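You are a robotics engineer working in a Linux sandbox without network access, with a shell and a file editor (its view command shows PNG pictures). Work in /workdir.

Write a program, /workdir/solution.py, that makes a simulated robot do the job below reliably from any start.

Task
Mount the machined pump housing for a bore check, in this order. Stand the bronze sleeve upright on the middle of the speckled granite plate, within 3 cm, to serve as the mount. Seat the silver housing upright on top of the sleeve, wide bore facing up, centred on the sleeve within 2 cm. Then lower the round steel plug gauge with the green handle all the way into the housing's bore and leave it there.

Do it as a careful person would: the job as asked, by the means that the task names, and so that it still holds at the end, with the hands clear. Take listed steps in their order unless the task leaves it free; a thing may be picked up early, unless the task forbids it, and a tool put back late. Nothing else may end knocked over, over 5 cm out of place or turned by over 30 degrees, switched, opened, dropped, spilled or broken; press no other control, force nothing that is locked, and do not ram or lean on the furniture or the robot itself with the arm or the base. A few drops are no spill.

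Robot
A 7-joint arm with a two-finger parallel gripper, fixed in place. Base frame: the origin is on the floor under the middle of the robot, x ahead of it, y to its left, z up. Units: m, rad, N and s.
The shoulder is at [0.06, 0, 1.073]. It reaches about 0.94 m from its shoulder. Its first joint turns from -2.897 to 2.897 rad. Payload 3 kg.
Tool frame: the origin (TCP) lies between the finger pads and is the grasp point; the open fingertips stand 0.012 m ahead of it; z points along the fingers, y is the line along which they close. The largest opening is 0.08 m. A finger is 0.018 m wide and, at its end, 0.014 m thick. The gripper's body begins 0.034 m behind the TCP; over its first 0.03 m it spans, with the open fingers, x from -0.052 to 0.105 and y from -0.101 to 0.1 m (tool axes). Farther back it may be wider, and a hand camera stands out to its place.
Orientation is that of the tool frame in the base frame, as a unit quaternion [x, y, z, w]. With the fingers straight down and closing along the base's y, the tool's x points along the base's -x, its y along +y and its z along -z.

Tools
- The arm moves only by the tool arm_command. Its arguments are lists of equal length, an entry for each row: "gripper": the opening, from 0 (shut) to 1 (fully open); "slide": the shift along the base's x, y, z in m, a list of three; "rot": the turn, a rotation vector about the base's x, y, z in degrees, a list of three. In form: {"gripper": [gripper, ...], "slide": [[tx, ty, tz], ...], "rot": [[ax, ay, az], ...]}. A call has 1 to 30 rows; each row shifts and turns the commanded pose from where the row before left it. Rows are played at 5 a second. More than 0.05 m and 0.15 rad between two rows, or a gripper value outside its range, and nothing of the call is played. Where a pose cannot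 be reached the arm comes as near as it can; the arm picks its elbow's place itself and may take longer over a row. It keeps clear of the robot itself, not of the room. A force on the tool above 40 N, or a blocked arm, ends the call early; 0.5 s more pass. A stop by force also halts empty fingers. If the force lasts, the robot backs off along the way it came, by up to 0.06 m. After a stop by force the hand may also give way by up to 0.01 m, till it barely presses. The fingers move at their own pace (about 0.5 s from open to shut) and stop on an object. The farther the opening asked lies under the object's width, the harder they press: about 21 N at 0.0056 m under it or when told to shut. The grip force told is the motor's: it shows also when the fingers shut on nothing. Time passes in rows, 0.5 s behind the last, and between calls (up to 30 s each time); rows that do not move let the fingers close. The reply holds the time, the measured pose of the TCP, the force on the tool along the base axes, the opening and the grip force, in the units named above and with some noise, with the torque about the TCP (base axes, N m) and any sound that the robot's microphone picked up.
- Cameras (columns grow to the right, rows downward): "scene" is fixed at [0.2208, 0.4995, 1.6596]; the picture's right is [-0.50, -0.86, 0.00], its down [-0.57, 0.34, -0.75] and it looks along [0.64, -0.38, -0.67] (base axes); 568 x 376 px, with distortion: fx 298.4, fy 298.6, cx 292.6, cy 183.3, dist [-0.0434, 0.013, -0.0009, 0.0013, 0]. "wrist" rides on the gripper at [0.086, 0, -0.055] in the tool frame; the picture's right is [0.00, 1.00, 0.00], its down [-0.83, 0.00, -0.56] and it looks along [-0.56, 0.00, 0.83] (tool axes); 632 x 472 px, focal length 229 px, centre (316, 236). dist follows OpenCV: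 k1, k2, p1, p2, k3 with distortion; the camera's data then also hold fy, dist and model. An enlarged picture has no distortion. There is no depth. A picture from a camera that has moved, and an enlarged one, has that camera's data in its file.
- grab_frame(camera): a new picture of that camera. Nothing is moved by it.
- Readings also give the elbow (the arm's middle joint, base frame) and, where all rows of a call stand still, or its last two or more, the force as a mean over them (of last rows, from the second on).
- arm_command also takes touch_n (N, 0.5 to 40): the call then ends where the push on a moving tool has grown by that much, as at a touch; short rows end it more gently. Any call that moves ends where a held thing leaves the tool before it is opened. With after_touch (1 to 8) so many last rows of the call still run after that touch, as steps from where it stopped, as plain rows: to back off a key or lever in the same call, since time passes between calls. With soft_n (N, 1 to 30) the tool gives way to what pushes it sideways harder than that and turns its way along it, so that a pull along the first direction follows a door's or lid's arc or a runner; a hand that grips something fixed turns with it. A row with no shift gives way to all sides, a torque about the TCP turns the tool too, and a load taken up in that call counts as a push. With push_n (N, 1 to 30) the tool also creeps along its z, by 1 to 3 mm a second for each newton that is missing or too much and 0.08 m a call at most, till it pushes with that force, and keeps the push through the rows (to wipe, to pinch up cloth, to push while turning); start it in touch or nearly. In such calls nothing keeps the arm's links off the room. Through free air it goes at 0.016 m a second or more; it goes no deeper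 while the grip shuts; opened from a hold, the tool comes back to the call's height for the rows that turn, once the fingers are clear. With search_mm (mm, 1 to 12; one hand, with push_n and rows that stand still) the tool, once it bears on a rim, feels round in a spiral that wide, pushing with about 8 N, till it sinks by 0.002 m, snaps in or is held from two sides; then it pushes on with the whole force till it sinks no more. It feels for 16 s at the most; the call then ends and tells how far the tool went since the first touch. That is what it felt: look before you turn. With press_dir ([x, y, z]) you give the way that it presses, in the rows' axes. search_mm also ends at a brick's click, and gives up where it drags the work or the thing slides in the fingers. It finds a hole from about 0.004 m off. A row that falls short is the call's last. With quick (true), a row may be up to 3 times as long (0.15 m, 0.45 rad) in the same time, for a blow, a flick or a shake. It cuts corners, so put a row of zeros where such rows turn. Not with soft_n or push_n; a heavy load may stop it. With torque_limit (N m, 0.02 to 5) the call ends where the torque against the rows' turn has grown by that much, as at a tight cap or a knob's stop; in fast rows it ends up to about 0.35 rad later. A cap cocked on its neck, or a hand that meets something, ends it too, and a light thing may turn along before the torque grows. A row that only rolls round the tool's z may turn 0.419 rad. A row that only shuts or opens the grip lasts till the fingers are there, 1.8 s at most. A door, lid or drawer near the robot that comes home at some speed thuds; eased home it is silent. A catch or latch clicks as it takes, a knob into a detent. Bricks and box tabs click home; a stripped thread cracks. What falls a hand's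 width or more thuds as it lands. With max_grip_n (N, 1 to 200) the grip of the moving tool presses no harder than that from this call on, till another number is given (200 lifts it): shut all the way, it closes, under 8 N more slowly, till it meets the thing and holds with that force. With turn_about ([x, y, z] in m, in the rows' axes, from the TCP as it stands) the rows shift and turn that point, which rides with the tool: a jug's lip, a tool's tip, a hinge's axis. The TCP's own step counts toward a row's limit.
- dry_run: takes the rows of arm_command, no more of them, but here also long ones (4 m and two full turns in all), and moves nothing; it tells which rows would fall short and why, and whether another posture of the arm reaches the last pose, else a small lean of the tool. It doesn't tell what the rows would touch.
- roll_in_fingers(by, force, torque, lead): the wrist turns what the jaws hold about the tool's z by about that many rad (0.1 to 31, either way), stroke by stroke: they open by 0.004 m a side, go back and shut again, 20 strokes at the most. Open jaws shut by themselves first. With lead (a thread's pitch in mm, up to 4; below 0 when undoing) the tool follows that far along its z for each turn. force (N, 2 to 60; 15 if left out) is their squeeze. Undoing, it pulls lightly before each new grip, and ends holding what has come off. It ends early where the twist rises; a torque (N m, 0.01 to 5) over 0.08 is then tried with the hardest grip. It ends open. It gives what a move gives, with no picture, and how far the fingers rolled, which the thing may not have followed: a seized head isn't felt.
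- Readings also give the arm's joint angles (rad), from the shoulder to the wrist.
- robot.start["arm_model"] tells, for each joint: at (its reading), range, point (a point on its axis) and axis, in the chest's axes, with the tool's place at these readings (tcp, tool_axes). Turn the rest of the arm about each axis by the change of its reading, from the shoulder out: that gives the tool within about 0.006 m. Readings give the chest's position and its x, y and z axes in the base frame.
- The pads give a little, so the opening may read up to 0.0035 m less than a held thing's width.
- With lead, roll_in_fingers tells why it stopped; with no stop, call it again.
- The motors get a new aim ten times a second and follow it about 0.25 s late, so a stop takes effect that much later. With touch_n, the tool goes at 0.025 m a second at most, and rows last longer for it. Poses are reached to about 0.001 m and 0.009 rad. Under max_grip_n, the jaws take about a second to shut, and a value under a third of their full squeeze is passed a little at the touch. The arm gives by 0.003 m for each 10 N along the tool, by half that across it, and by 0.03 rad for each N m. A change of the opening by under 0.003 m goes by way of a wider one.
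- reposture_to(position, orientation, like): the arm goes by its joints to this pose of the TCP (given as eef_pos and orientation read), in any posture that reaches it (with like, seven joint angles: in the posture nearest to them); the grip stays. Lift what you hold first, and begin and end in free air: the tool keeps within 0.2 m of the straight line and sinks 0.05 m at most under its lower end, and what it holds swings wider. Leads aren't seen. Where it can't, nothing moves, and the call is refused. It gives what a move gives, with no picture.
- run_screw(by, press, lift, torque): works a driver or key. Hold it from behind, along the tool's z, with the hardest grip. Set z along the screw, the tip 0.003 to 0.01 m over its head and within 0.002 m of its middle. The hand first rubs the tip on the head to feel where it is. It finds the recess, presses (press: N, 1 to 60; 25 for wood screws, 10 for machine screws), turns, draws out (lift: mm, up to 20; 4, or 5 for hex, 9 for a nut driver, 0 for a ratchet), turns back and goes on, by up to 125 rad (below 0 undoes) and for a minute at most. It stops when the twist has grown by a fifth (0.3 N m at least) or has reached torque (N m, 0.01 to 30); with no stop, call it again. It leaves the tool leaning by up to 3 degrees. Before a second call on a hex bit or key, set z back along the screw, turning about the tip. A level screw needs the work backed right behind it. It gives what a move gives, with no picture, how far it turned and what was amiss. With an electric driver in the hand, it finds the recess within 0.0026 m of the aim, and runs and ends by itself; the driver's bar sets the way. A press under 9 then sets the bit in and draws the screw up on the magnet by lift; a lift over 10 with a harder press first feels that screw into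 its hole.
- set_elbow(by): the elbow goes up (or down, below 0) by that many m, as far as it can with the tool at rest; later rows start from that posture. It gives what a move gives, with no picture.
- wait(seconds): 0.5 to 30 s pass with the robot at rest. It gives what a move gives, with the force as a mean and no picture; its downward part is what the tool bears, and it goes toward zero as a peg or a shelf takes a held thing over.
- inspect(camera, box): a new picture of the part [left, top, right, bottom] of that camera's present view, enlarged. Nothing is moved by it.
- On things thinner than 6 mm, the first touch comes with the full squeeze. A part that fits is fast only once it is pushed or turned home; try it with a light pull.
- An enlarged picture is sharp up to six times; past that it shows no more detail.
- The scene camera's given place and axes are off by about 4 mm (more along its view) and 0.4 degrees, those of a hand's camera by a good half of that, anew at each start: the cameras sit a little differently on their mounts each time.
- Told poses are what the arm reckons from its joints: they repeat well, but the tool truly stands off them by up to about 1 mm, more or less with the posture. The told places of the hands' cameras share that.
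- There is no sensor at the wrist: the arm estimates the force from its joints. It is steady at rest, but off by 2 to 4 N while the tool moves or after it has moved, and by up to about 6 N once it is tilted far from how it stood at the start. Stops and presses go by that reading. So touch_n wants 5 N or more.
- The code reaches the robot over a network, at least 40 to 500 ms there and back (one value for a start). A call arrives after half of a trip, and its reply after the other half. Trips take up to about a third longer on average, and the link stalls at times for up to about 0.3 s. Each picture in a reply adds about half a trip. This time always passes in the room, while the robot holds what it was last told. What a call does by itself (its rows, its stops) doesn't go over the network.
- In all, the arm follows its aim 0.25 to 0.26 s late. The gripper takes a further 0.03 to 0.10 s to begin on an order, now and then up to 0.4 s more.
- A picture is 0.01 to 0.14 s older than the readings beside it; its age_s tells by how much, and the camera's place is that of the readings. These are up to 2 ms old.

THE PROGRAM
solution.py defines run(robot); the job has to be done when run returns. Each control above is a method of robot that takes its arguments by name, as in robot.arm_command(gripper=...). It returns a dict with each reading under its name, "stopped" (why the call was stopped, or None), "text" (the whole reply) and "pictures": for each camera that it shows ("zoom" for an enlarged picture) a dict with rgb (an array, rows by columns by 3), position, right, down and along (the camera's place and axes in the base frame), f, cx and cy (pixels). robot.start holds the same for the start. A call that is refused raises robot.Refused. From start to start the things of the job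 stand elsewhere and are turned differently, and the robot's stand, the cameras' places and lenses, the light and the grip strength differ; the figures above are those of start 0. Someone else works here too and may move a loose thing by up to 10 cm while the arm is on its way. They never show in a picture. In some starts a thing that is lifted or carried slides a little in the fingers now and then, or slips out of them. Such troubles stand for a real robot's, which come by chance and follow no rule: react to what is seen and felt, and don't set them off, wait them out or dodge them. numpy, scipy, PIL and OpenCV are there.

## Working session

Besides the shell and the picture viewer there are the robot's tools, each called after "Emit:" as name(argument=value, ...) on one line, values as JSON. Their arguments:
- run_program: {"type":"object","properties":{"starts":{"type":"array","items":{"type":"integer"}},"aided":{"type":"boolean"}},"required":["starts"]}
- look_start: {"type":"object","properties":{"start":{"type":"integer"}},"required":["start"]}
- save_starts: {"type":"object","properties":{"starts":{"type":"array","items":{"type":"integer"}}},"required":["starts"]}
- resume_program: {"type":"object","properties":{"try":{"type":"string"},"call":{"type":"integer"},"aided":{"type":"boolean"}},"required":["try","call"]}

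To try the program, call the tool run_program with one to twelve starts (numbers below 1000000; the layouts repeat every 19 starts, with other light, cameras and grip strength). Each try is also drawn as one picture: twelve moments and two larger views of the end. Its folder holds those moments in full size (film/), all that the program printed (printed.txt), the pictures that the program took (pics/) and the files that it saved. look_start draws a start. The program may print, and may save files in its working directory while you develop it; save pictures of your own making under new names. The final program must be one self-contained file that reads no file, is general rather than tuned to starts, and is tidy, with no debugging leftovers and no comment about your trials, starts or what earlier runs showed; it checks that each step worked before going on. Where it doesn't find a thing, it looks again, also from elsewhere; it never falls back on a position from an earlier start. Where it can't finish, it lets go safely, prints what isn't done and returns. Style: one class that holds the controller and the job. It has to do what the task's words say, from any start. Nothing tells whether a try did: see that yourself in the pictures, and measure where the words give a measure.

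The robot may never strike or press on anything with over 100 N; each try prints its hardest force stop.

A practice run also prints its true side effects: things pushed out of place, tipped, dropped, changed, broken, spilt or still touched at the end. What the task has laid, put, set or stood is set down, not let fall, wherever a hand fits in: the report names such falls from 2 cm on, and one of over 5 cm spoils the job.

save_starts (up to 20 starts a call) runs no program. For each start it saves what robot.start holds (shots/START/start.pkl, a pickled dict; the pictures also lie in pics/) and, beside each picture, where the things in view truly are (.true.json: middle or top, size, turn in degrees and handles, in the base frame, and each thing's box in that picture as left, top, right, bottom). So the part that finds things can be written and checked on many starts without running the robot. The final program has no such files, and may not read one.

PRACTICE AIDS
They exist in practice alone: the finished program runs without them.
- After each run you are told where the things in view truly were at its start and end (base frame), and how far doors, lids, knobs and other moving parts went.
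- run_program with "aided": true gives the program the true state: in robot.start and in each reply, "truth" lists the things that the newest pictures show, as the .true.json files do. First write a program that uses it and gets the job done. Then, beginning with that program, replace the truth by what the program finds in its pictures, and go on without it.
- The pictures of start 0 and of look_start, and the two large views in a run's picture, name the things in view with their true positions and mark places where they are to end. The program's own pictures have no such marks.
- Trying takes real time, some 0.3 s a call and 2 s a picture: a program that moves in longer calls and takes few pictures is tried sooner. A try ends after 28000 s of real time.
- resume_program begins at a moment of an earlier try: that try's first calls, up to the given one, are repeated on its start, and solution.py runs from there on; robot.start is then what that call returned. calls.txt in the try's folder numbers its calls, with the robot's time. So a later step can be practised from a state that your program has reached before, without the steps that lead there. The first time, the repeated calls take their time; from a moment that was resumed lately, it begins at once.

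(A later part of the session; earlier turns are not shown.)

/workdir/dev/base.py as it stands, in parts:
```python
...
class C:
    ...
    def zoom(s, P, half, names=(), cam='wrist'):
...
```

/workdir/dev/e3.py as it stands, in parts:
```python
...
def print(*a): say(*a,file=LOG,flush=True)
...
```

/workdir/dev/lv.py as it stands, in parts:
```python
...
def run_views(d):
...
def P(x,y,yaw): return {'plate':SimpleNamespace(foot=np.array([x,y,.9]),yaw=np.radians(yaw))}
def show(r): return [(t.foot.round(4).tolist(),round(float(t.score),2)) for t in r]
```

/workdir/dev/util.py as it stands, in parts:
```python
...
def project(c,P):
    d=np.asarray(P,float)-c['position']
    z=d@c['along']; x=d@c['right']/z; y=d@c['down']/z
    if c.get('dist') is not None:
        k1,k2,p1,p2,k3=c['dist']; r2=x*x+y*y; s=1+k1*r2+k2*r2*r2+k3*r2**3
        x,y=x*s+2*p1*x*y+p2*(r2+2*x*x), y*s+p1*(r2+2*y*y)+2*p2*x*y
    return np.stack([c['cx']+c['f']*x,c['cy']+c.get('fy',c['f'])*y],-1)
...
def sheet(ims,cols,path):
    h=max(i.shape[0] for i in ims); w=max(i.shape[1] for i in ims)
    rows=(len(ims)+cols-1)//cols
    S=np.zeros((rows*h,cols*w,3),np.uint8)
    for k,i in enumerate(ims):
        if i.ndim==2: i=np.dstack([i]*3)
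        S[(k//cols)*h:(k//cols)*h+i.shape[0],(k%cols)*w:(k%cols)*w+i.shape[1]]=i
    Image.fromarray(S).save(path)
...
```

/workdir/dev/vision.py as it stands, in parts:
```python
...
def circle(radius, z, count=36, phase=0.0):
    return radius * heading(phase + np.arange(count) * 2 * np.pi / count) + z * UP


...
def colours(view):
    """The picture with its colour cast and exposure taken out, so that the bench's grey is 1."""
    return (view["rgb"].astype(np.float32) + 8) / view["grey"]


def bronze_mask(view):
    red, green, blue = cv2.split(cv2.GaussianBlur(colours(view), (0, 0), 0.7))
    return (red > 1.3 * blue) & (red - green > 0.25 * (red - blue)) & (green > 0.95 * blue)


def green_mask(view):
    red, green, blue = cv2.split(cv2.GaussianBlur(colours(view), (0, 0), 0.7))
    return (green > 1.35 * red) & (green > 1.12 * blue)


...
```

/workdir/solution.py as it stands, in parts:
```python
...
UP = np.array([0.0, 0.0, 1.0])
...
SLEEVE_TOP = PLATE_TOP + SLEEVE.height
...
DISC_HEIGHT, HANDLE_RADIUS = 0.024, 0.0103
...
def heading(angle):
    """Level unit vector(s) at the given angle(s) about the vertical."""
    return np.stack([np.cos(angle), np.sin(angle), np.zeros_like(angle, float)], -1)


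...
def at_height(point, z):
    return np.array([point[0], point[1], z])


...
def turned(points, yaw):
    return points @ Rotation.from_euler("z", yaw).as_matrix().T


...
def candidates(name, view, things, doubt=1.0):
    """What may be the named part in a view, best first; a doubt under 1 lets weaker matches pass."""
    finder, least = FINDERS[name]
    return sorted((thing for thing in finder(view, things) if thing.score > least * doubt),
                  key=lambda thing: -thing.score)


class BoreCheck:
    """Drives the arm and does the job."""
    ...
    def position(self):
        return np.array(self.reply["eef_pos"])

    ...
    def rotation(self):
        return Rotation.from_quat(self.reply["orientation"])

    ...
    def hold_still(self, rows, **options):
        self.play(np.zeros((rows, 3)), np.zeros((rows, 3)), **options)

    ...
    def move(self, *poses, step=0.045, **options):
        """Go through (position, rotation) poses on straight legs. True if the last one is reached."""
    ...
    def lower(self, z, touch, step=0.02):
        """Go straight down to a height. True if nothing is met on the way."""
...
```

View /workdir/dev/o.png

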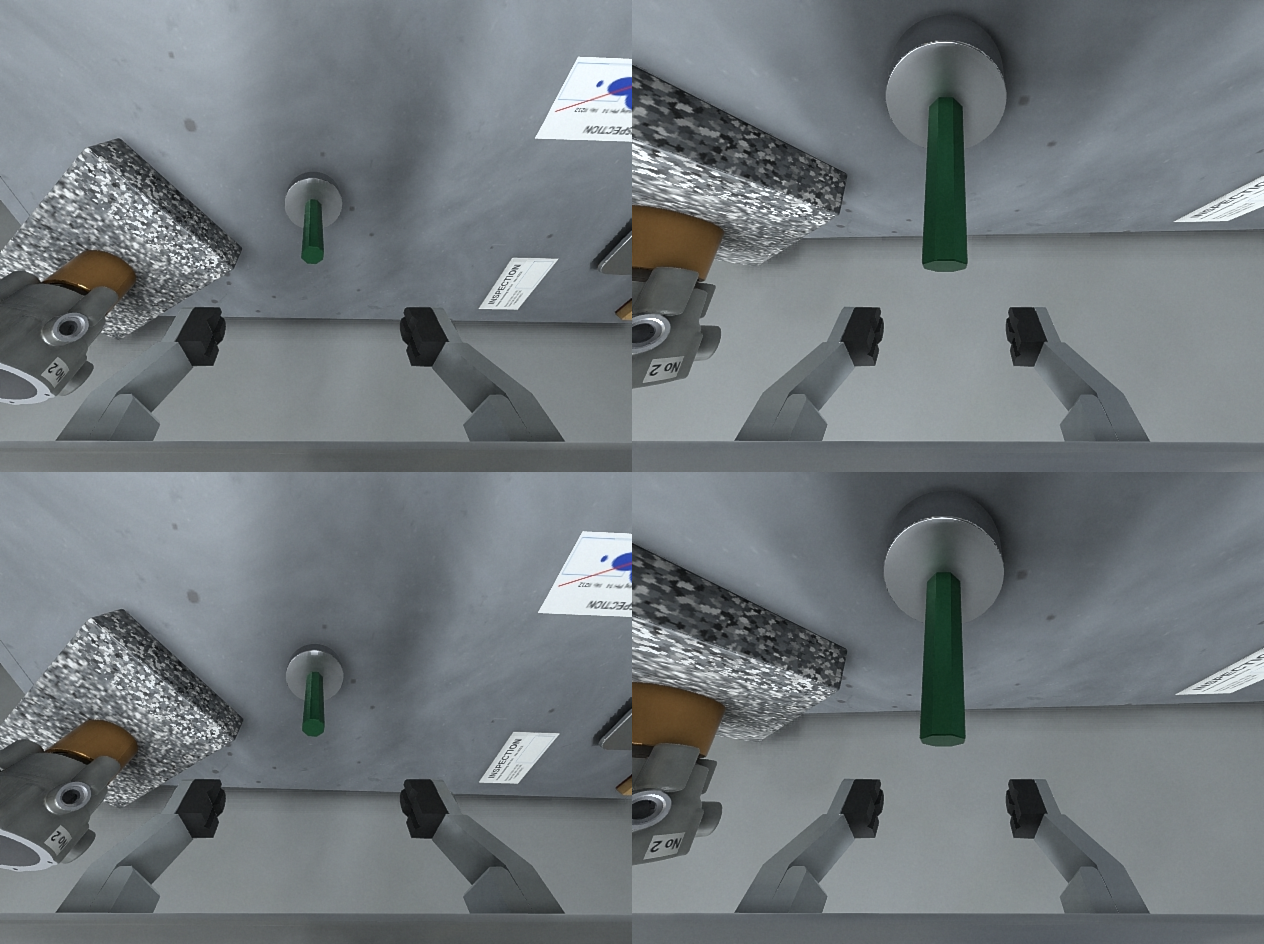

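```bash
cd /workdir/dev && cat > t106b.py <<'E'
from lv import *
V=run_views('020_start106'); ims=[]
for n in (90,116):
    v=V[n]; m=green_mask(v); im=v.rgb.copy()
    box=(slice(235,285),slice(280,350))
    big=cv2.resize(im[box],None,fx=8,fy=8,interpolation=cv2.INTER_NEAREST)
    px=project(v,circle(HANDLE_RADIUS,1.025,24)+[.5267,.493,0])
    for p in px: cv2.circle(big,tuple(((p-[280,235]+.5)*8).astype(int).tolist()),2,(255,0,0),-1)
    ims+= [big,cv2.resize(m[box].astype(np.uint8)*255,None,fx=8,fy=8,interpolation=cv2.INTER_NEAREST)]
    print(v.position,v.rgb[255:275,313],v.colours[262:270,313])
sheet(ims,2,'/workdir/dev/o.png')
E
python3 t106b.py
```

```text
[0.4504 0.4267 1.0508] [[ 25  57  38]
 [ 24  57  38]
 [ 24  57  37]
 [ 26  58  40]
 [ 14  42  26]
 [ 12  37  23]
 [ 65  89  75]
 [ 58  84  71]
 [ 55  80  67]
 [ 57  81  69]
 [ 59  82  71]
 [ 59  83  71]
 [ 61  85  72]
 [ 63  86  74]
 [ 64  85  73]
 [ 62  83  72]
 [ 66  82  76]
 [152 163 162]
 [144 152 154]
 [143 149 153]] [[0.6226 0.8288 0.687 ]
 [0.5943 0.7928 0.6522]
 [0.6132 0.8018 0.6696]
 [0.6321 0.8108 0.687 ]
 [0.6321 0.8198 0.687 ]
 [0.6509 0.8378 0.6957]
 [0.6698 0.8468 0.713 ]
 [0.6792 0.8378 0.7043]]
[0.5206 0.392  1.0497] [[ 21  51  34]
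 [ 19  49  33]
 [ 17  47  31]
 [ 18  49  33]
 [ 20  49  33]
 [ 19  47  31]
 [ 19  45  31]
 [  6  30  17]
 [ 21  42  31]
 [ 50  71  60]
 [ 48  68  56]
 [ 45  65  54]
 [ 47  66  55]
 [ 48  66  57]
 [ 47  66  56]
 [ 47  67  57]
 [ 47  64  56]
 [ 47  62  55]
 [ 51  64  60]
 [115 124 124]] [[0.1321 0.3423 0.2174]
 [0.2736 0.4505 0.3391]
 [0.5472 0.7117 0.5913]
 [0.5283 0.6847 0.5565]
 [0.5    0.6577 0.5391]
 [0.5189 0.6667 0.5478]
 [0.5283 0.6667 0.5652]
 [0.5189 0.6667 0.5565]]
```

View /workdir/dev/o.png

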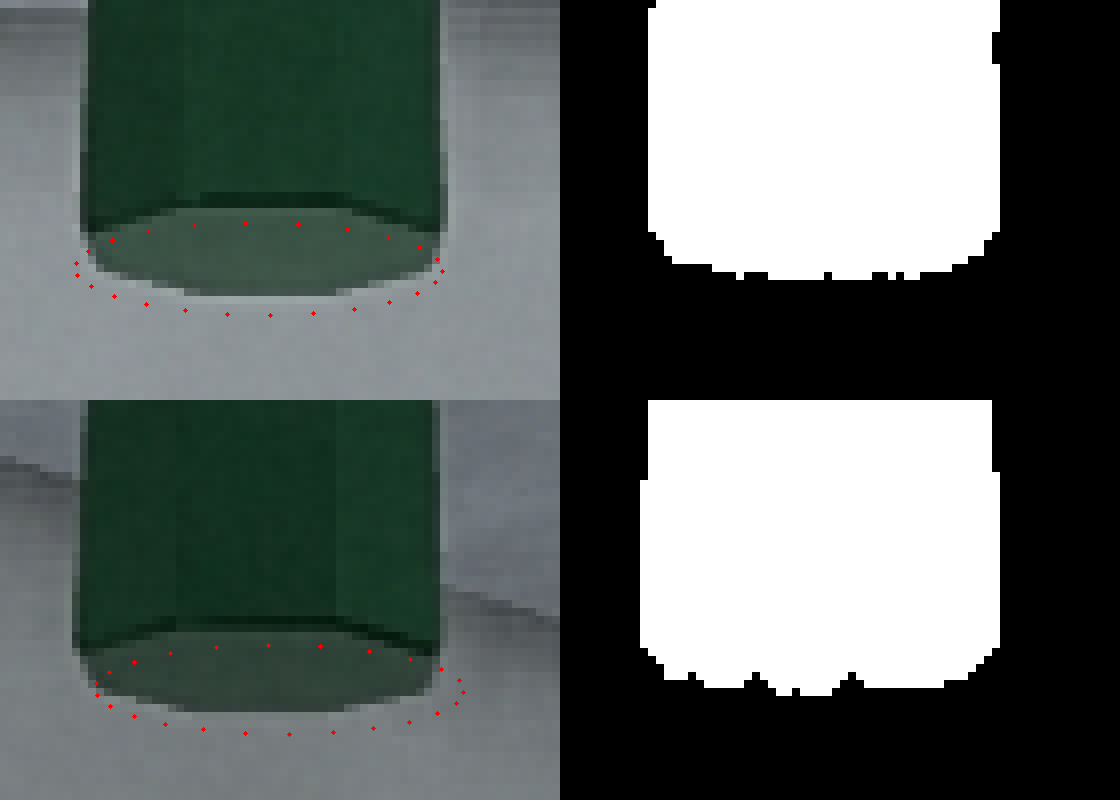

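```bash
cd /workdir/dev && cat > t104.py <<'E'
from lv import *
V=run_views('020_start104'); th=P(.61,.185,127); ims=[]
ks=list(V)
for i,n in enumerate(ks):
    v=V[n]
    if abs(v.tcp[2]-1.099)<.003:
        print(n,v.cam,v.tcp,show(candidates('sleeve',v,th,.1)))
        if len(ims)<4: ims+=[v.rgb,bronze_mask(v).astype(np.uint8)*255]
sheet(ims,2,'/workdir/dev/o.png')
E
python3 t104.py
```

```text
35 wrist [0.5035 0.5112 1.098 ] []
36 zoom [0.5035 0.5112 1.098 ] []
47 wrist [0.5835 0.2182 1.0981] [([0.6139, 0.1831, 0.95], 0.82)]
48 zoom [0.5835 0.2182 1.0981] [([0.6138, 0.1833, 0.95], 0.84)]
62 wrist [0.5038 0.5113 1.0977] []
63 zoom [0.5038 0.5113 1.0977] []
74 wrist [0.584  0.2179 1.0977] [([0.6143, 0.1829, 0.95], 0.83)]
75 zoom [0.584  0.2179 1.0977] [([0.6141, 0.1833, 0.95], 0.85)]
89 wrist [0.5052 0.512  1.0979] []
90 zoom [0.5052 0.512  1.0979] []
100 wrist [0.5841 0.2181 1.0986] [([0.6145, 0.183, 0.95], 0.83)]
101 zoom [0.5841 0.2181 1.0986] [([0.6143, 0.1833, 0.95], 0.84)]
115 wrist [0.5078 0.5106 1.0985] []
116 zoom [0.5078 0.5106 1.0985] []
121 wrist [0.4906 0.5618 1.097 ] []
122 zoom [0.4906 0.5618 1.097 ] []
132 wrist [0.5833 0.2186 1.0991] [([0.6143, 0.1831, 0.95], 0.84)]
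133 zoom [0.5833 0.2186 1.0991] [([0.6142, 0.1834, 0.95], 0.85)]
```

View /workdir/dev/o.png

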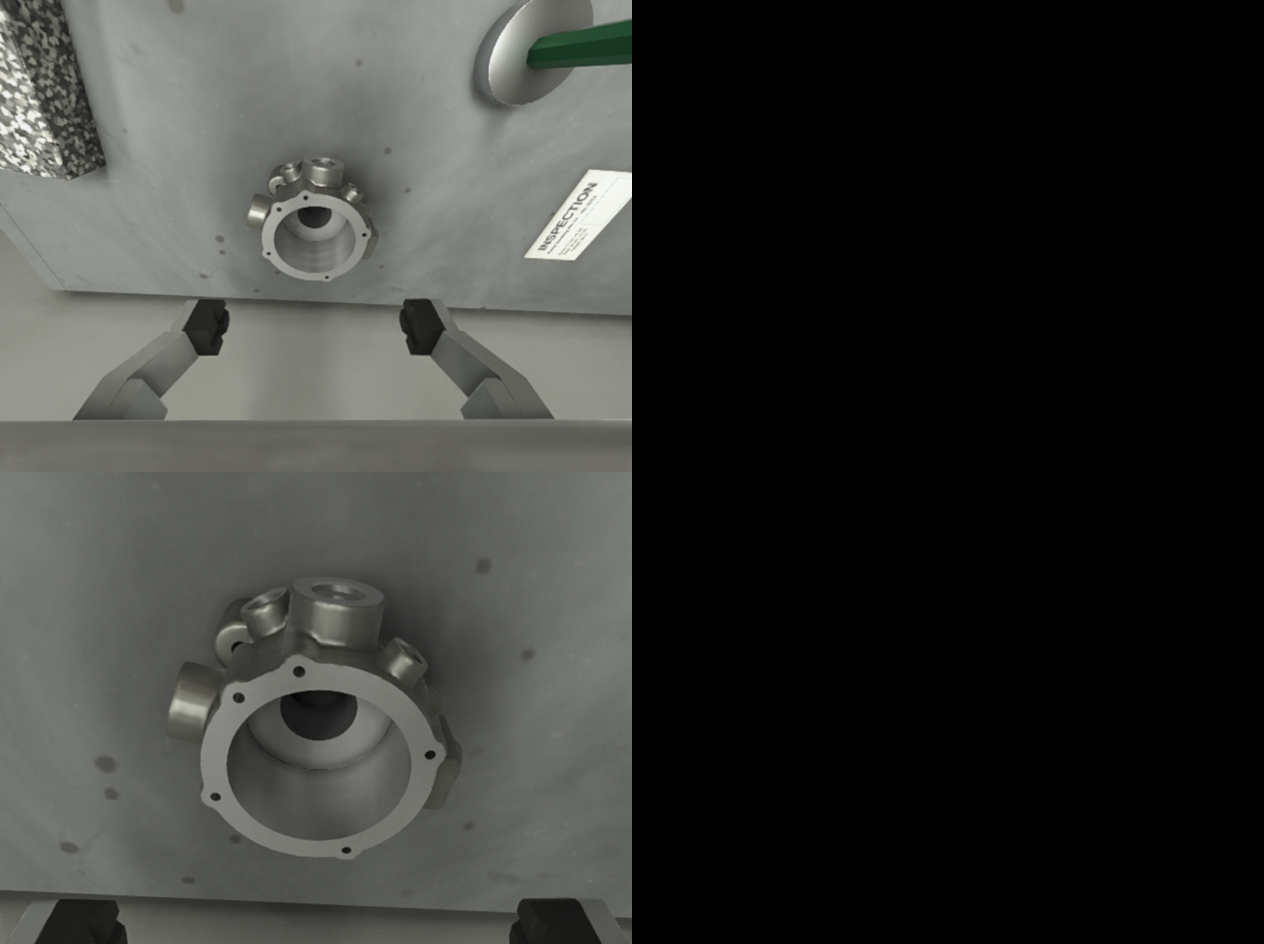

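```bash
cd /workdir/dev && cat > t104.py <<'E'
from lv import *
V=run_views('020_start104'); th=P(.61,.185,127); ims=[]
for n in (47,48):
    v=V[n]; ims+=[v.rgb,bronze_mask(v).astype(np.uint8)*255]
sheet(ims,2,'/workdir/dev/o.png')
E
python3 t104.py
```

```text
(no output)
```

View /workdir/dev/o.png

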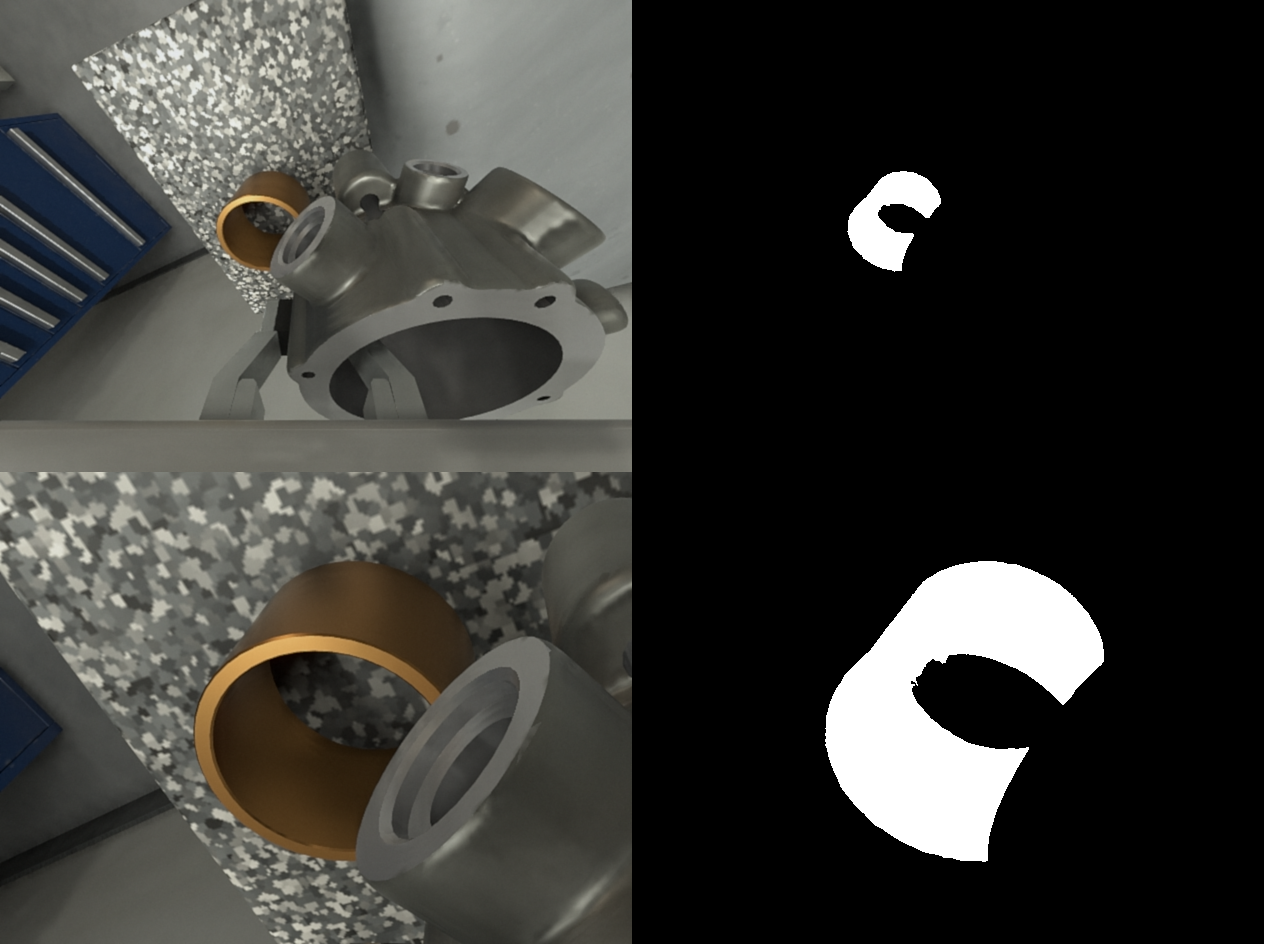

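```bash
cd /workdir/dev && awk '{printf "%s:%s:%s ",$1,$2,substr($4,1,3)}' ../runs/020_start110/calls.txt; cat > t110.py <<'E'
from lv import *
V=run_views('020_start110'); th=P(.721,.264,-163); ims=[]
for n,v in V.items():
    if n<70 and v.cam=='wrist':
        print(n,v.tcp,'H',show(candidates('housing',v,th,.7))[:1],'G',show(candidates('gauge',v,th,1))[:1])
        if 30<n<62: ims.append(cv2.resize(v.rgb,None,fx=.66,fy=.66))
sheet(ims,3,'/workdir/dev/o.png')
E
python3 t110.py
```

```text
1:2.8:arm 2:2.8:gra 3:3.6:ins 4:4.5:ins 5:4.8:ins 6:7.1:arm 7:7.1:gra 8:7.4:ins 9:8.8:arm 10:11.9:arm 11:11.9:gra 12:12.8:arm 13:15.4:arm 14:16.7:arm 15:23.4:arm 16:23.5:gra 17:27.3:arm 18:29.3:arm 19:30.6:arm 20:31.7:arm 21:33.1:arm 22:34.5:arm 23:37.2:arm 24:37.3:gra 25:37.6:ins 26:41.5:arm 27:41.5:gra 28:41.8:ins 29:44.1:arm 30:45.8:arm 31:45.9:gra 32:46.8:arm 33:49.4:arm 34:50.8:arm 35:53.7:arm 36:57.0:arm 37:58.2:arm 38:61.4:arm 39:61.5:gra 40:61.7:ins 41:65.7:arm 42:65.8:gra 43:66.0:ins 44:67.9:arm 45:68.0:gra 46:68.3:ins 47:70.2:arm 48:71.9:arm 49:71.9:gra 50:72.8:arm 51:75.5:arm 52:76.8:arm 53:83.2:arm 54:83.3:gra 55:83.4:ins 56:86.7:arm 57:88.6:arm 58:90.3:arm 59:91.7:arm 60:93.0:arm 61:94.4:arm 62:96.6:arm 63:96.7:gra 64:96.9:ins 65:100.2:arm 66:100.3:gra 67:100.4:ins 68:102.5:arm 69:103.2:arm 70:103.3:gra 71:104.2:arm 72:106.9:arm 73:108.5:arm 74:108.6:gra 75:115.2:arm 76:116.2:arm 77:116.2:gra 78:117.0:ins 79:120.5:arm 80:124.4:arm 81:125.7:arm 82:125.8:gra 83:131.2:arm 84:132.5:arm 85:133.9:arm 86:135.9:arm 87:135.9:gra 88:136.2:ins 2 [0.3291 0.4213 1.3102] H [([0.3779, 0.6617, 0.9], 0.51)] G [([0.3182, 0.469, 0.9], 0.67)]
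8 [0.3648 0.3198 1.0633] H [] G [([0.3185, 0.4685, 0.9], 0.89)]
12 [0.3902 0.3454 0.9835] H [] G []
19 [0.6705 0.2395 1.064 ] H [] G []
29 [0.5126 0.1778 1.2497] H [] G [([0.3337, 0.4574, 0.9], 0.33)]
33 [0.3622 0.6307 1.0966] H [([0.3779, 0.6627, 0.9], 0.91)] G []
37 [0.4038 0.6289 1.0175] H [([0.3779, 0.6626, 0.9], 0.71)] G []
48 [0.5121 0.1785 1.2499] H [([0.4429, 0.5298, 0.9], 0.77)] G [([0.3339, 0.4581, 0.9], 0.32)]
51 [0.3622 0.6318 1.0972] H [([0.4418, 0.531, 0.9], 0.9)] G []
55 [0.4221 0.5023 1.0982] H [([0.4424, 0.5304, 0.9], 0.91)] G [([0.3194, 0.4714, 0.9], 0.81)]
59 [0.4686 0.4968 1.0165] H [([0.4429, 0.5303, 0.9], 0.71)] G []
66 [0.6837 0.2906 1.0972] H [] G []
```

View /workdir/runs/020_start110/film.png

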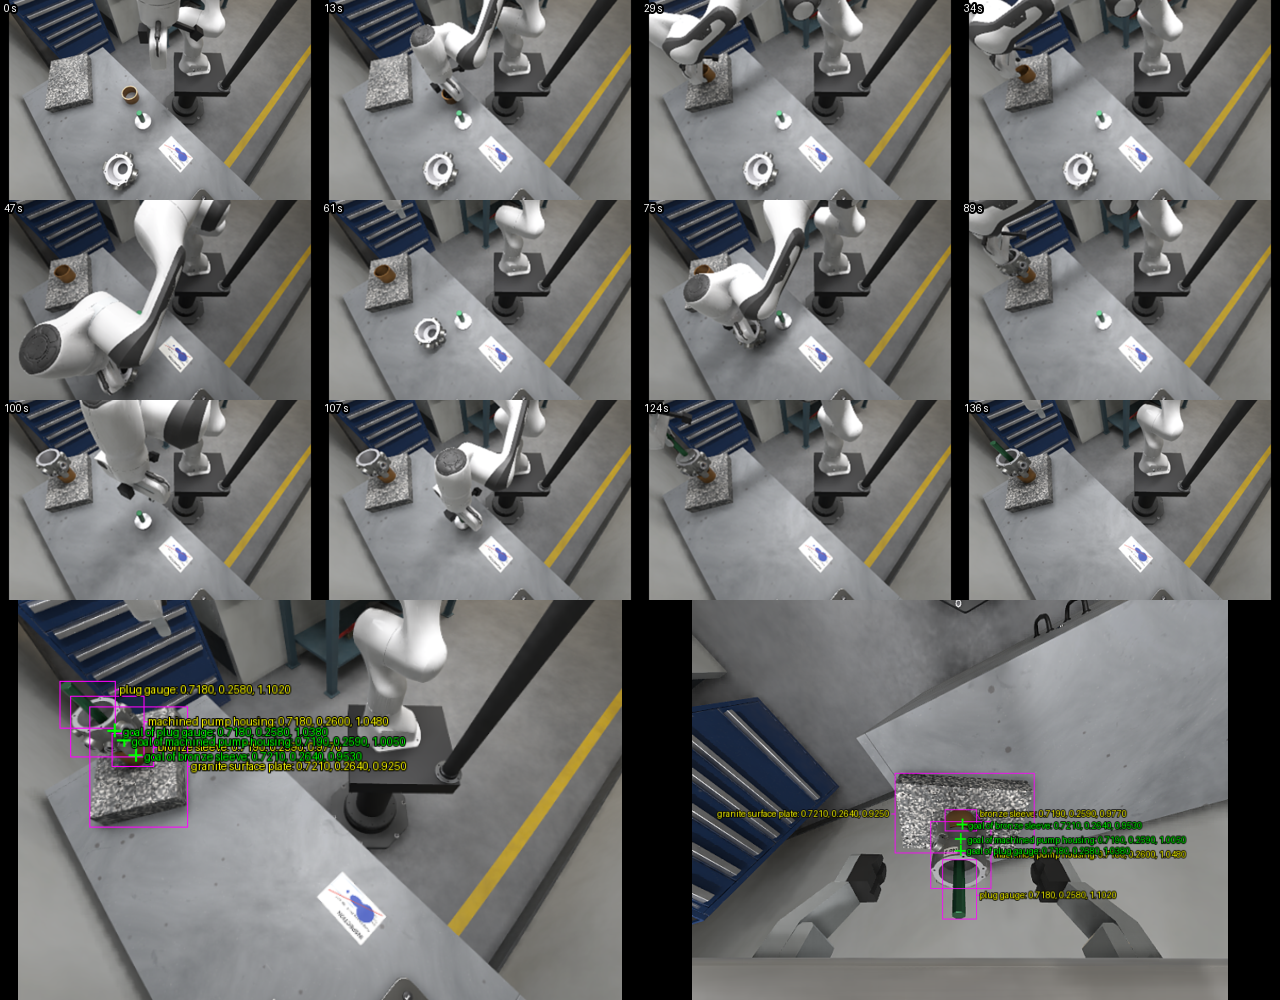

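```bash
cd /workdir && awk '{printf "%s:%s:%s ",$1,$2,substr($4,1,3)}' runs/020_start109/calls.txt | cut -c 900-1900; echo; for s in 102 105 108 111; do echo == $s; awk '{printf "%s:%s:%s ",$1,$2,substr($4,1,3)}' runs/020_start$s/calls.txt | tail -c 260; echo; done; grep -n "soft_n" dev/*.py | head
```

```text
m 76:127.9:gra 77:128.5:ins 78:133.2:arm 79:133.5:gra 80:133.9:ins 81:137.0:arm 82:137.9:arm 83:138.2:gra 84:139.4:arm 85:142.3:arm 86:143.9:arm 87:144.2:gra 88:151.1:arm 89:152.3:arm 90:152.6:gra 91:153.8:ins 92:157.5:arm 93:160.8:arm 94:162.3:arm 95:162.6:gra 96:180.2:arm 97:197.1:arm 98:214.2:arm 99:231.2:arm 100:248.1:arm 101:259.1:arm 102:264.6:arm 103:271.4:arm 104:274.7:arm 105:277.9:arm 106:279.5:arm 107:281.1:arm 108:282.7:arm 109:284.1:arm 110:287.8:arm 111:288.1:gra 112:288.7:ins 113:292.5:arm 114:292.8:gra 115:293.2:ins 116:295.5:arm 117:296.5:arm 118:296.8:gra 119:297.9:arm 120:300.9:arm 121:302.4:arm 122:302.8:gra 123:305.8:arm 124:307.2:arm 125:310.6:arm 126:310.8:gra 127:311.3:ins 128:315.3:arm 129:315.5:gra 130:316.0:ins 131:318.3:arm 132:319.3:arm 133:319.6:gra 134:320.7:arm 135:323.6:arm 136:325.3:arm 137:325.6:gra 138:331.8:arm 139:333.2:arm 140:336.0:arm 141:336.3:gra 142:336.9:ins 143:340.6:arm 144:340.8:gra 145:341.4:ins 146:343.9:arm 147:344.2:gra 148:344.6:ins 1

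== 102
52:77.2:gra 53:78.0:arm 54:80.8:arm 55:82.4:arm 56:82.5:gra 57:89.2:arm 58:90.2:arm 59:90.3:gra 60:91.2:ins 61:94.8:arm 62:97.9:arm 63:99.0:arm 64:99.1:gra 65:116.4:arm 66:133.2:arm 67:141.3:arm 68:142.7:arm 69:144.1:arm 70:146.1:arm 71:146.2:gra 72:146.5:ins 
== 105
9:arm 55:91.9:arm 56:92.2:gra 57:93.4:arm 58:96.4:arm 59:98.0:arm 60:98.3:gra 61:104.0:arm 62:104.3:gra 63:105.4:ins 64:109.2:arm 65:112.5:arm 66:113.9:arm 67:114.2:gra 68:124.8:arm 69:132.2:arm 70:133.7:arm 71:135.3:arm 72:137.5:arm 73:137.8:gra 74:138.4:ins 
== 108
:122.1:gra 83:123.0:arm 84:125.9:arm 85:127.5:arm 86:127.6:gra 87:134.3:arm 88:135.3:arm 89:135.5:gra 90:136.2:ins 91:139.8:arm 92:142.9:arm 93:144.1:arm 94:144.2:gra 95:149.9:arm 96:157.7:arm 97:159.1:arm 98:160.6:arm 99:162.6:arm 100:162.7:gra 101:163.0:ins 
== 111
:80.3:arm 51:81.2:arm 52:81.4:gra 53:82.3:arm 54:85.2:arm 55:86.6:arm 56:86.8:gra 57:92.9:arm 58:93.1:gra 59:94.0:ins 60:97.5:arm 61:100.6:arm 62:101.8:arm 63:102.0:gra 64:104.6:arm 65:110.5:arm 66:112.0:arm 67:113.5:arm 68:115.5:arm 69:115.7:gra 70:116.1:ins 
```

```bash
cd /workdir && cp solution.py dev/sol_v020.py && cat > dev/x_head.py <<'E'

np.set_printoptions(suppress=True,precision=2,linewidth=220)
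def state(c,tag,pic=False):
    r=c.reply; R=c.rotation
    if pic:
        g=c.robot.inspect(camera='wrist',box=[216,60,416,260]); t=g.get('truth') or {}
        if isinstance(t,list): t={x['name']:x for x in t}
    else: t={}
    print(tag,'t',round(r['clock'],1),'p',c.position*1000,'dR',np.degrees((R*c.R0.inv()).as_rotvec()),'F',np.array(r['ft_force']),'M',np.array(r['moment']),'op',r['opening'],r['stopped'])
    for k,v in t.items():
        if 'gauge' in k or 'machined' in k: print('     ',k,{a:b for a,b in v.items() if a in('centre','tilt','yaw','foot_top_z')})
E
cat dev/sol_v020.py dev/x_head.py > solution.py; cat >> solution.py <<'E'
def run(robot):
    c=BoreCheck(robot); c.gripper=0
    c.reply=robot.wait(seconds=0.5); c.R0=c.rotation
    print(c.R0.as_euler('ZYX',degrees=True))
    state(c,'start',True)
    for i in range(2):
        c.hold_still(5, push_n=10, search_mm=5 if i==0 else 2, press_dir=[0, 0, -1])
        print(c.reply['text'][-420:])
        state(c,'search',True)
E
```

```text
(no output)
```

Emit:
resume_program(try="020_start109", call=94, aided=true)

```text
start 109: the program ran to its end; ended at 199 s after 6 calls; force stops 0; side effects: bore gauge is still touched; picture: runs/021_start109/film.png
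truly, at the start (base frame, m): bronze sleeve middle [0.461, 0.28, 0.927], turned 19.0 degrees; granite surface plate middle [0.75, 0.277, 0.925], turned -26.0 degrees; machined pump housing middle [0.48, 0.697, 0.944], turned -70.0 degrees; plug gauge middle [0.345, 0.624, 0.962], turned -132.0 degrees; No 2 housing's bore top [0.482, 0.699, 0.934], turned -46.0 degrees; parts scale tare button middle [0.102, 0.704, 0.919], slid to -0.0 (shut 0.0, open 0.002); blotted card middle [0.212, 0.636, 0.9], its own corners [[0.14, 0.654, 0.9], [0.23, 0.565, 0.9], [0.284, 0.618, 0.9], [0.194, 0.708, 0.9]], 100% lying open
truly, at the end (base frame, m): bronze sleeve middle [0.747, 0.274, 0.977], turned 5.0 degrees; granite surface plate middle [0.75, 0.277, 0.925], turned -26.0 degrees; machined pump housing middle [0.75, 0.276, 1.048], turned -113.0 degrees; plug gauge middle [0.754, 0.276, 1.149], turned -178.0 degrees
truly, parts that move: parts scale tare button slides from 0 (shut) to 2 (open) mm: -0 at the start, -0 to -0 on the way, -0 at the end
[-158.24   16.42  179.88]
start t 163.6 p [ 749.9  273.9 1191.6] dR [0. 0. 0.] F [ 0.  -0.8 -6.3] M [0.08 0.21 0.1 ] op 0.0202 None
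      machined pump housing {'centre': [0.746, 0.274, 1.048], 'yaw': -114.0, 'tilt': 0, 'foot_top_z': [1.004, 1.092]}
      plug gauge {'centre': [0.75, 0.274, 1.154], 'yaw': 179.0, 'tilt': 1, 'foot_top_z': [1.091, 1.217]}
-2.5]
mean force: [0.24, -1.41, -1.9]
moment: [0.02, 0.17, -0.1]
opening: 0.0202
finger_force: 24.6
joint angles: [0.363, 0.475, 0.021, 1.19, -0.009, 1.203, -0.019]
elbow: [0.263, 0.0791, 1.316]
joints allow a turn about the tool's z of: [2.094, -3.84]
the tool went since the first touch: [0.0063, 0.0036, -0.0046]
chest position: [-0.0001, 0.0001, 1.073]
chest axes: [[1.0, 0.0, 0.0], [0.0, 1.0, 0.0], [0.0, 0.0, 1.0]]
search t 181.4 p [ 755.2  277.  1186.8] dR [-0.52  0.57  1.23] F [-3.5 -1.  -2.5] M [ 0.02  0.17 -0.1 ] op 0.0202 None
      machined pump housing {'centre': [0.748, 0.275, 1.049], 'yaw': -114.0, 'tilt': 1, 'foot_top_z': [1.003, 1.095]}
      plug gauge {'centre': [0.754, 0.276, 1.149], 'yaw': -179.0, 'tilt': 3, 'foot_top_z': [1.084, 1.214]}
: [-1.68, -0.98, -1.7]
moment: [0.46, 0.04, -0.01]
opening: 0.0202
finger_force: 24.9
joint angles: [0.351, 0.463, 0.035, 1.215, -0.003, 1.18, -0.044]
elbow: [0.2611, 0.0759, 1.3189]
joints allow a turn about the tool's z of: [2.269, -3.84]
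the tool went since the first touch: [0.0, -0.0004, -0.0006]
chest position: [-0.0001, 0.0002, 1.073]
chest axes: [[1.0, 0.0, -0.0001], [0.0, 1.0, -0.0002], [0.0001, 0.0002, 1.0]]
search t 198.8 p [ 755.2  276.7 1186.3] dR [-0.14  0.02  2.57] F [ 1.6  2.9 -1. ] M [ 0.46  0.04 -0.01] op 0.0202 None
      machined pump housing {'centre': [0.75, 0.276, 1.048], 'yaw': -113.0, 'tilt': 0, 'foot_top_z': [1.004, 1.092]}
      plug gauge {'centre': [0.754, 0.276, 1.149], 'yaw': -178.0, 'tilt': 1, 'foot_top_z': [1.085, 1.212]}
```

```bash
cd /workdir && cp dev/sol_v020.py solution.py && cd dev && cat > t_ins.py <<'E'
from lv import *
import re
np.set_printoptions(suppress=True,precision=1,floatmode='fixed',sign=' ')
for d in sorted(glob.glob('/workdir/runs/019_*')+glob.glob('/workdir/runs/020_*')):
    txt=open(d+'/printed.txt').read().split('Setback')[-1]
    dep=[float(x)*1000 for x in re.findall(r'depth (\S+)',txt)]
    if not dep: continue
    V=run_views(os.path.basename(d)); ks=list(V)
    # last: review wrist+zoom, touch wrist, beside wrist+zoom, gripped wrist, low wrist, examine wrist+zoom
    rv,rz,tw,bz,bw,gw,lw,ez=[V[k] for k in (ks[-2],ks[-1],ks[-3],ks[-4],ks[-5],ks[-6],ks[-7],ks[-8])]
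    if [x.cam for x in (bz,bw,gw,lw,ez)]!=['zoom','wrist','wrist','wrist','zoom']: print(d,'?'); continue
    th=P(*tw.tcp[:2],0); g=candidates('gauge',ez,P(5,5,0)); h=[t for t in candidates('housing',bz,th) if t.foot[2]==SLEEVE_TOP]
    if not g or not h: print(d,'none'); continue
    g,h=g[0].foot,h[0].foot
    y1=gw.R.apply([0,1,0]); yaw=np.arctan2(-y1[0],y1[1]); z1=gw.R.apply(UP); lean1=np.degrees(np.arctan2(z1@heading(yaw),-z1[2]))
    e1=turned(g-gw.tcp,-yaw)*1000
    grip=gw.R.inv().apply(gw.tcp-g); grip[1]=0
    y2=tw.R.apply([0,1,0]); yaw2=np.arctan2(-y2[0],y2[1]); z2=tw.R.apply(UP); lean2=np.degrees(np.arctan2(z2@heading(yaw2),-z2[2]))
    foot=tw.tcp-tw.R.apply(grip)
    print(d[-9:],'grip err',e1[:2],'lean %.2f %.2f roll %.2f %.2f'%(lean1,lean2,np.degrees(y1[2]),np.degrees(y2[2])),'tcp-h',turned(tw.tcp-h,-yaw2)[:2]*1000,'foot-h',turned(foot-h,-yaw2)[:2]*1000,np.array(dep))
E
python3 t_ins.py
```

```text
9_start43 grip err [-0.3 -0.4] lean 16.91 16.97 roll -0.04 -0.34 tcp-h [-0.2  0.7] foot-h [-0.4  0.1] [  2.8  52.0]
9_start50 grip err [-0.5 -1.1] lean 0.00 0.21 roll 0.03 -0.10 tcp-h [ 0.3 -0.9] foot-h [ 0.2 -1.1] [ 12.4  51.6]
9_start51 grip err [-0.2 -1.0] lean 10.30 10.43 roll -0.01 -0.24 tcp-h [ 0.7 -1.2] foot-h [ 0.7 -1.7] [-0.0 52.1]
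9_start52 grip err [-0.6  0.0] lean 16.32 16.03 roll -0.07 -0.19 tcp-h [-0.1  0.4] foot-h [-1.2  0.0] [ 18.9  52.0]
9_start53 grip err [-0.1 -0.5] lean 9.16 9.34 roll 0.14 -0.37 tcp-h [-0.1 -0.4] foot-h [ 0.1 -1.0] [  7.4  52.2]
9_start55 grip err [-0.6 -0.3] lean 12.04 12.13 roll 0.10 -0.18 tcp-h [ 0.3  0.2] foot-h [-0.1 -0.1] [ 11.0  52.1]
9_start56 grip err [ 0.8  0.7] lean 15.31 15.65 roll -0.03 0.04 tcp-h [-0.6 -0.1] foot-h [ 0.8 -0.0] [ 11.2  51.7]
9_start57 grip err [ 0.4 -0.7] lean 23.10 23.32 roll 0.01 -0.23 tcp-h [ 0.2 -0.8] foot-h [ 1.0 -1.2] [  0.1  52.0]
9_start58 grip err [-0.1 -0.1] lean 15.20 15.25 roll -0.20 -0.14 tcp-h [-0.1  0.0] foot-h [-0.1 -0.2] [ 24.4  51.9]
9_start59 grip err [-0.4 -0.2] lean 0.35 0.20 roll -0.21 -0.05 tcp-h [ 0.9 -0.9] foot-h [ 0.2 -1.0] [ 52.1]
9_start60 grip err [-0.3  0.3] lean 0.42 0.16 roll 0.12 -0.02 tcp-h [ 1.2 -0.2] foot-h [ 0.5 -0.2] [ 16.4  52.1]
9_start62 grip err [-0.1 -0.3] lean 17.39 17.65 roll 0.03 -0.14 tcp-h [ 0.2  0.5] foot-h [ 0.5  0.3] [  0.5  52.1]
_start100 grip err [-1.2  0.2] lean 0.20 0.48 roll -0.01 -0.03 tcp-h [-0.0 -0.6] foot-h [-0.7 -0.7] [  7.6  52.4]
_start101 grip err [-0.3 -1.8] lean 8.93 9.15 roll 0.16 0.12 tcp-h [ 0.7 -1.3] foot-h [ 0.8 -1.0] [ 52.6]
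_start102 grip err [ 0.0  0.1] lean 15.10 14.81 roll -0.01 0.02 tcp-h [ 0.8 -0.8] foot-h [ 0.3 -0.7] [-0.0  5.4  7.1 51.6]
_start103 grip err [-0.8 -0.4] lean 7.23 7.19 roll 0.00 0.33 tcp-h [ 0.5 -1.2] foot-h [-0.4 -0.6] [ 11.0  51.9]
_start104 grip err [-0.8  0.0] lean 0.04 0.42 roll 0.05 -0.03 tcp-h [ 0.0 -0.2] foot-h [-0.2 -0.2] [  8.7  24.3  52.5]
_start105 grip err [ 0.1 -0.2] lean 2.71 3.04 roll -0.02 -0.11 tcp-h [ 1.2  0.1] foot-h [ 1.9 -0.1] [-0.3  6.7 51.7]
_start107 grip err [-0.9  0.2] lean 0.08 0.51 roll -0.10 -0.12 tcp-h [ 0.4 -1.0] foot-h [ 0.3 -1.2] [  2.2  52.0]
_start108 grip err [ 0.1 -0.1] lean 10.98 11.50 roll -0.02 0.06 tcp-h [ 0.2 -0.3] foot-h [ 1.2 -0.2] [-0.2 13.0 51.4]
_start109 grip err [ 0.1  0.0] lean 16.36 16.42 roll -0.03 0.05 tcp-h [-0.3 -0.2] foot-h [-0.1 -0.2] [ 14.1  51.4]
_start110 grip err [-0.2 -0.5] lean 7.16 7.12 roll -0.07 0.18 tcp-h [ 0.1 -1.0] foot-h [-0.2 -0.6] [ 13.6  52.0]
_start111 grip err [-0.5  0.0] lean 0.17 0.33 roll 0.04 0.18 tcp-h [ 0.3 -0.9] foot-h [ 0.1 -0.6] [  0.6  10.1  51.5]
```

```bash
cd /workdir/dev && ls ../runs/021_start109/pics; python3 - <<'E'
from lv import *
a=[np.array(Image.open(p).convert('RGB')) for p in sorted(glob.glob('/workdir/runs/021_start109/pics/*zoom.png'))[:1]]
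for r in ('019_start57','020_start105','020_start111'):
    V=run_views(r); a.append(V[list(V)[-3]].rgb)
sheet(a,2,'/workdir/dev/o.png')
E
```

```text
120_zoom.json
120_zoom.png
123_zoom.json
123_zoom.png
126_zoom.json
126_zoom.png
```

View /workdir/dev/o.png

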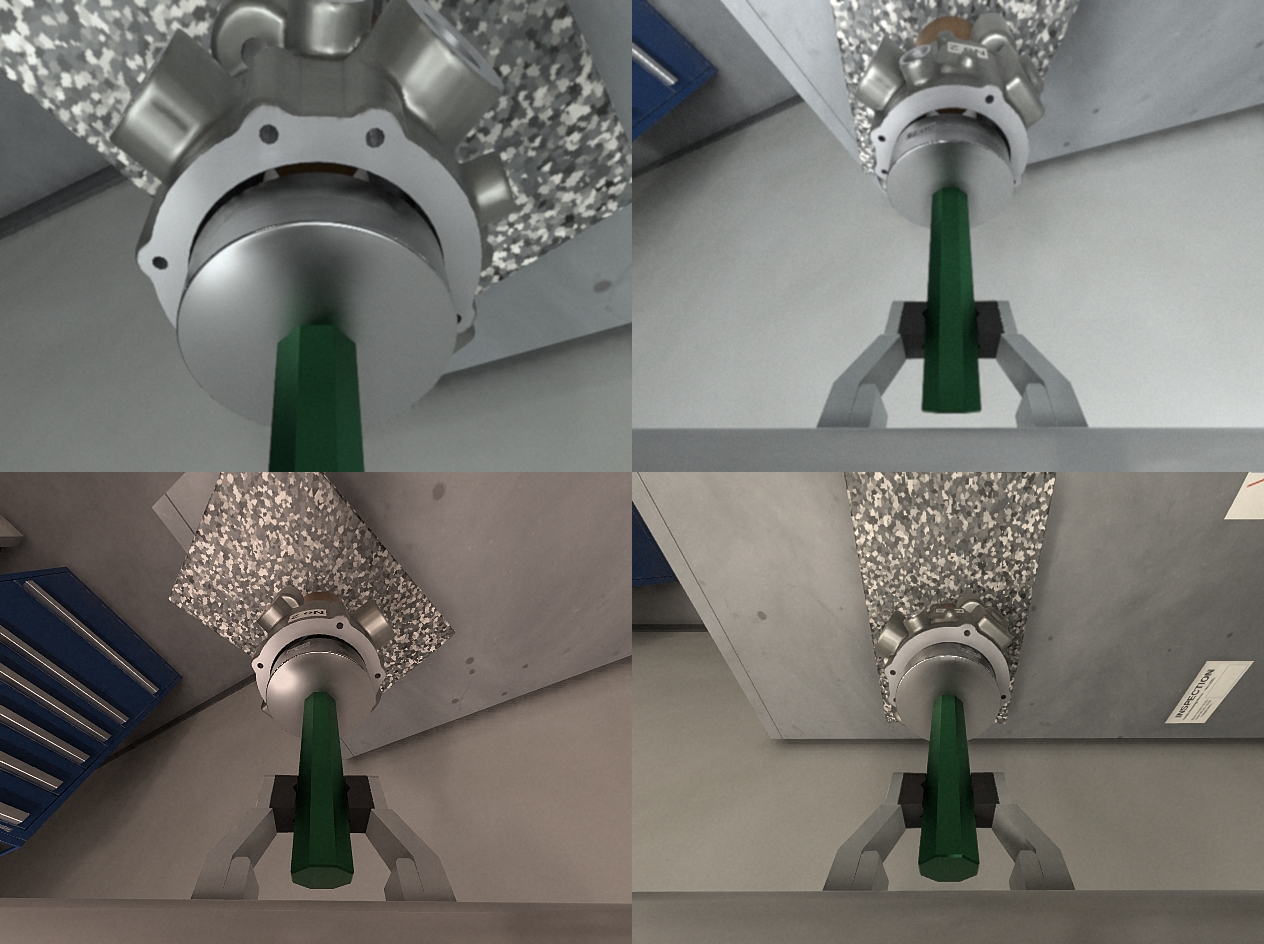

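```bash
cd /workdir && cat dev/sol_v020.py dev/x_head.py > solution.py; cat >> solution.py <<'E'
def run(robot):
    c=BoreCheck(robot); c.gripper=0
    c.reply=robot.wait(seconds=0.5); c.R0=c.rotation; p0=c.position
    def err(tag,p,R):
        e=c.position-p; f=(c.position-c.rotation.apply(g))-(p-R.apply(g))
        print(tag,'pos',e*1000,'rot',np.degrees((c.rotation*R.inv()).as_rotvec()),'foot',f*1000)
    g=c.R0.inv().apply([0,0,.1])
    for tgt in (p0+[0,0,-.02],p0+[.001,0,-.02],p0+[0,.001,-.02],p0+[0.05,0.05,0],p0+[0,0,-0.015]):
        for i in range(3):
            c.move((tgt,c.R0),step=.02); err(f'try{i}',tgt,c.R0)
        c.reply=robot.wait(seconds=0.5); err('wait',tgt,c.R0)
    c.move((p0+[0,0,.02],c.R0)); c.move((p0+[0,0,.02],c.R0)); err('up',p0+[0,0,.02],c.R0)
    for i in range(4):
        c.lower(c.position[2]-.008,6,step=.003); err('lower',at_height(p0,c.position[2]),c.R0)
E
```

```text
(no output)
```

Emit:
resume_program(try="020_start109", call=92)

```text
start 109: the program ran to its end; ended at 189 s after 27 calls; force stops 0; side effects: bore gauge is still touched; picture: runs/022_start109/film.png
truly, at the start (base frame, m): bronze sleeve middle [0.461, 0.28, 0.927], turned 19.0 degrees; granite surface plate middle [0.75, 0.277, 0.925], turned -26.0 degrees; machined pump housing middle [0.48, 0.697, 0.944], turned -70.0 degrees; plug gauge middle [0.345, 0.624, 0.962], turned -132.0 degrees; No 2 housing's bore top [0.482, 0.699, 0.934], turned -46.0 degrees; parts scale tare button middle [0.102, 0.704, 0.919], slid to -0.0 (shut 0.0, open 0.002); blotted card middle [0.212, 0.636, 0.9], its own corners [[0.14, 0.654, 0.9], [0.23, 0.565, 0.9], [0.284, 0.618, 0.9], [0.194, 0.708, 0.9]], 100% lying open
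truly, at the end (base frame, m): bronze sleeve middle [0.747, 0.274, 0.977], turned 6.0 degrees; granite surface plate middle [0.75, 0.277, 0.925], turned -26.0 degrees; machined pump housing middle [0.746, 0.274, 1.048], turned -114.0 degrees; plug gauge middle [0.75, 0.275, 1.171], turned 179.0 degrees; No 2 housing's bore top [0.749, 0.274, 1.038], turned -90.0 degrees
truly, parts that move: parts scale tare button slides from 0 (shut) to 2 (open) mm: -0 at the start, -0 to -0 on the way, -0 at the end
try0 pos [-0.8 -0.9  0.2] rot [0. 0. 0.] foot [-0.8 -0.9  0.2]
try1 pos [ 0.7  0.7 -0.2] rot [ 0.02 -0.11 -0.  ] foot [ 0.89  0.74 -0.2 ]
try2 pos [ 0.4 -0.2 -0.5] rot [0. 0. 0.] foot [ 0.4 -0.2 -0.5]
wait pos [ 0.1  0.  -0.4] rot [0. 0. 0.] foot [ 0.1  0.  -0.4]
try0 pos [-0.2  0.2 -0.5] rot [0. 0. 0.] foot [-0.2  0.2 -0.5]
try1 pos [ 0.5 -0.8  0.8] rot [0. 0. 0.] foot [ 0.5 -0.8  0.8]
try2 pos [-0.4  0.6 -0.4] rot [0. 0. 0.] foot [-0.4  0.6 -0.4]
wait pos [-0.3  0.5 -0.3] rot [0. 0. 0.] foot [-0.3  0.5 -0.3]
try0 pos [ 0.1 -0.3  0.5] rot [ 0.02 -0.11 -0.  ] foot [ 0.29 -0.26  0.5 ]
try1 pos [-0.1 -0.3  0. ] rot [0. 0. 0.] foot [-0.1 -0.3  0. ]
try2 pos [-0.1 -0.3 -0.1] rot [0. 0. 0.] foot [-0.1 -0.3 -0.1]
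wait pos [-0.1 -0.3 -0.1] rot [0. 0. 0.] foot [-0.1 -0.3 -0.1]
try0 pos [-15.3 -14.1  -6. ] rot [-0.16  0.22 -0.03] foot [-15.68 -14.37  -6.  ]
try1 pos [-15.3 -13.6  -6.3] rot [-0.11 -0.02 -0.02] foot [-15.26 -13.79  -6.3 ]
try2 pos [-14.9 -12.9  -6.2] rot [-0.11 -0.02 -0.02] foot [-14.86 -13.09  -6.2 ]
wait pos [-14.8 -13.1  -6.5] rot [-0.11 -0.02 -0.02] foot [-14.76 -13.29  -6.5 ]
try0 pos [-0.6  0.1  0. ] rot [-0.16  0.22 -0.03] foot [-0.98 -0.17  0.  ]
try1 pos [ 0.5 -0.3 -0.1] rot [ 0.24 -0.07  0.03] foot [ 0.62  0.13 -0.1 ]
try2 pos [ 0.4  0.2 -0.2] rot [ 0.24 -0.07  0.03] foot [ 0.52  0.63 -0.2 ]
wait pos [ 0.   0.5 -0.2] rot [ 0.24 -0.07  0.03] foot [ 0.12  0.93 -0.2 ]
up pos [0.3 0.6 0.2] rot [0.22 0.04 0.03] foot [0.23 0.99 0.2 ]
lower pos [-0.2  0.8  0. ] rot [0.22 0.04 0.03] foot [-0.27  1.19  0.  ]
lower pos [0.2 0.5 0. ] rot [0.22 0.04 0.03] foot [0.13 0.89 0.  ]
lower pos [ 0.  -0.1  0. ] rot [0.22 0.04 0.03] foot [-0.07  0.29  0.  ]
lower pos [-0.2  0.6  0. ] rot [0.22 0.04 0.03] foot [-0.27  0.99  0.  ]
```

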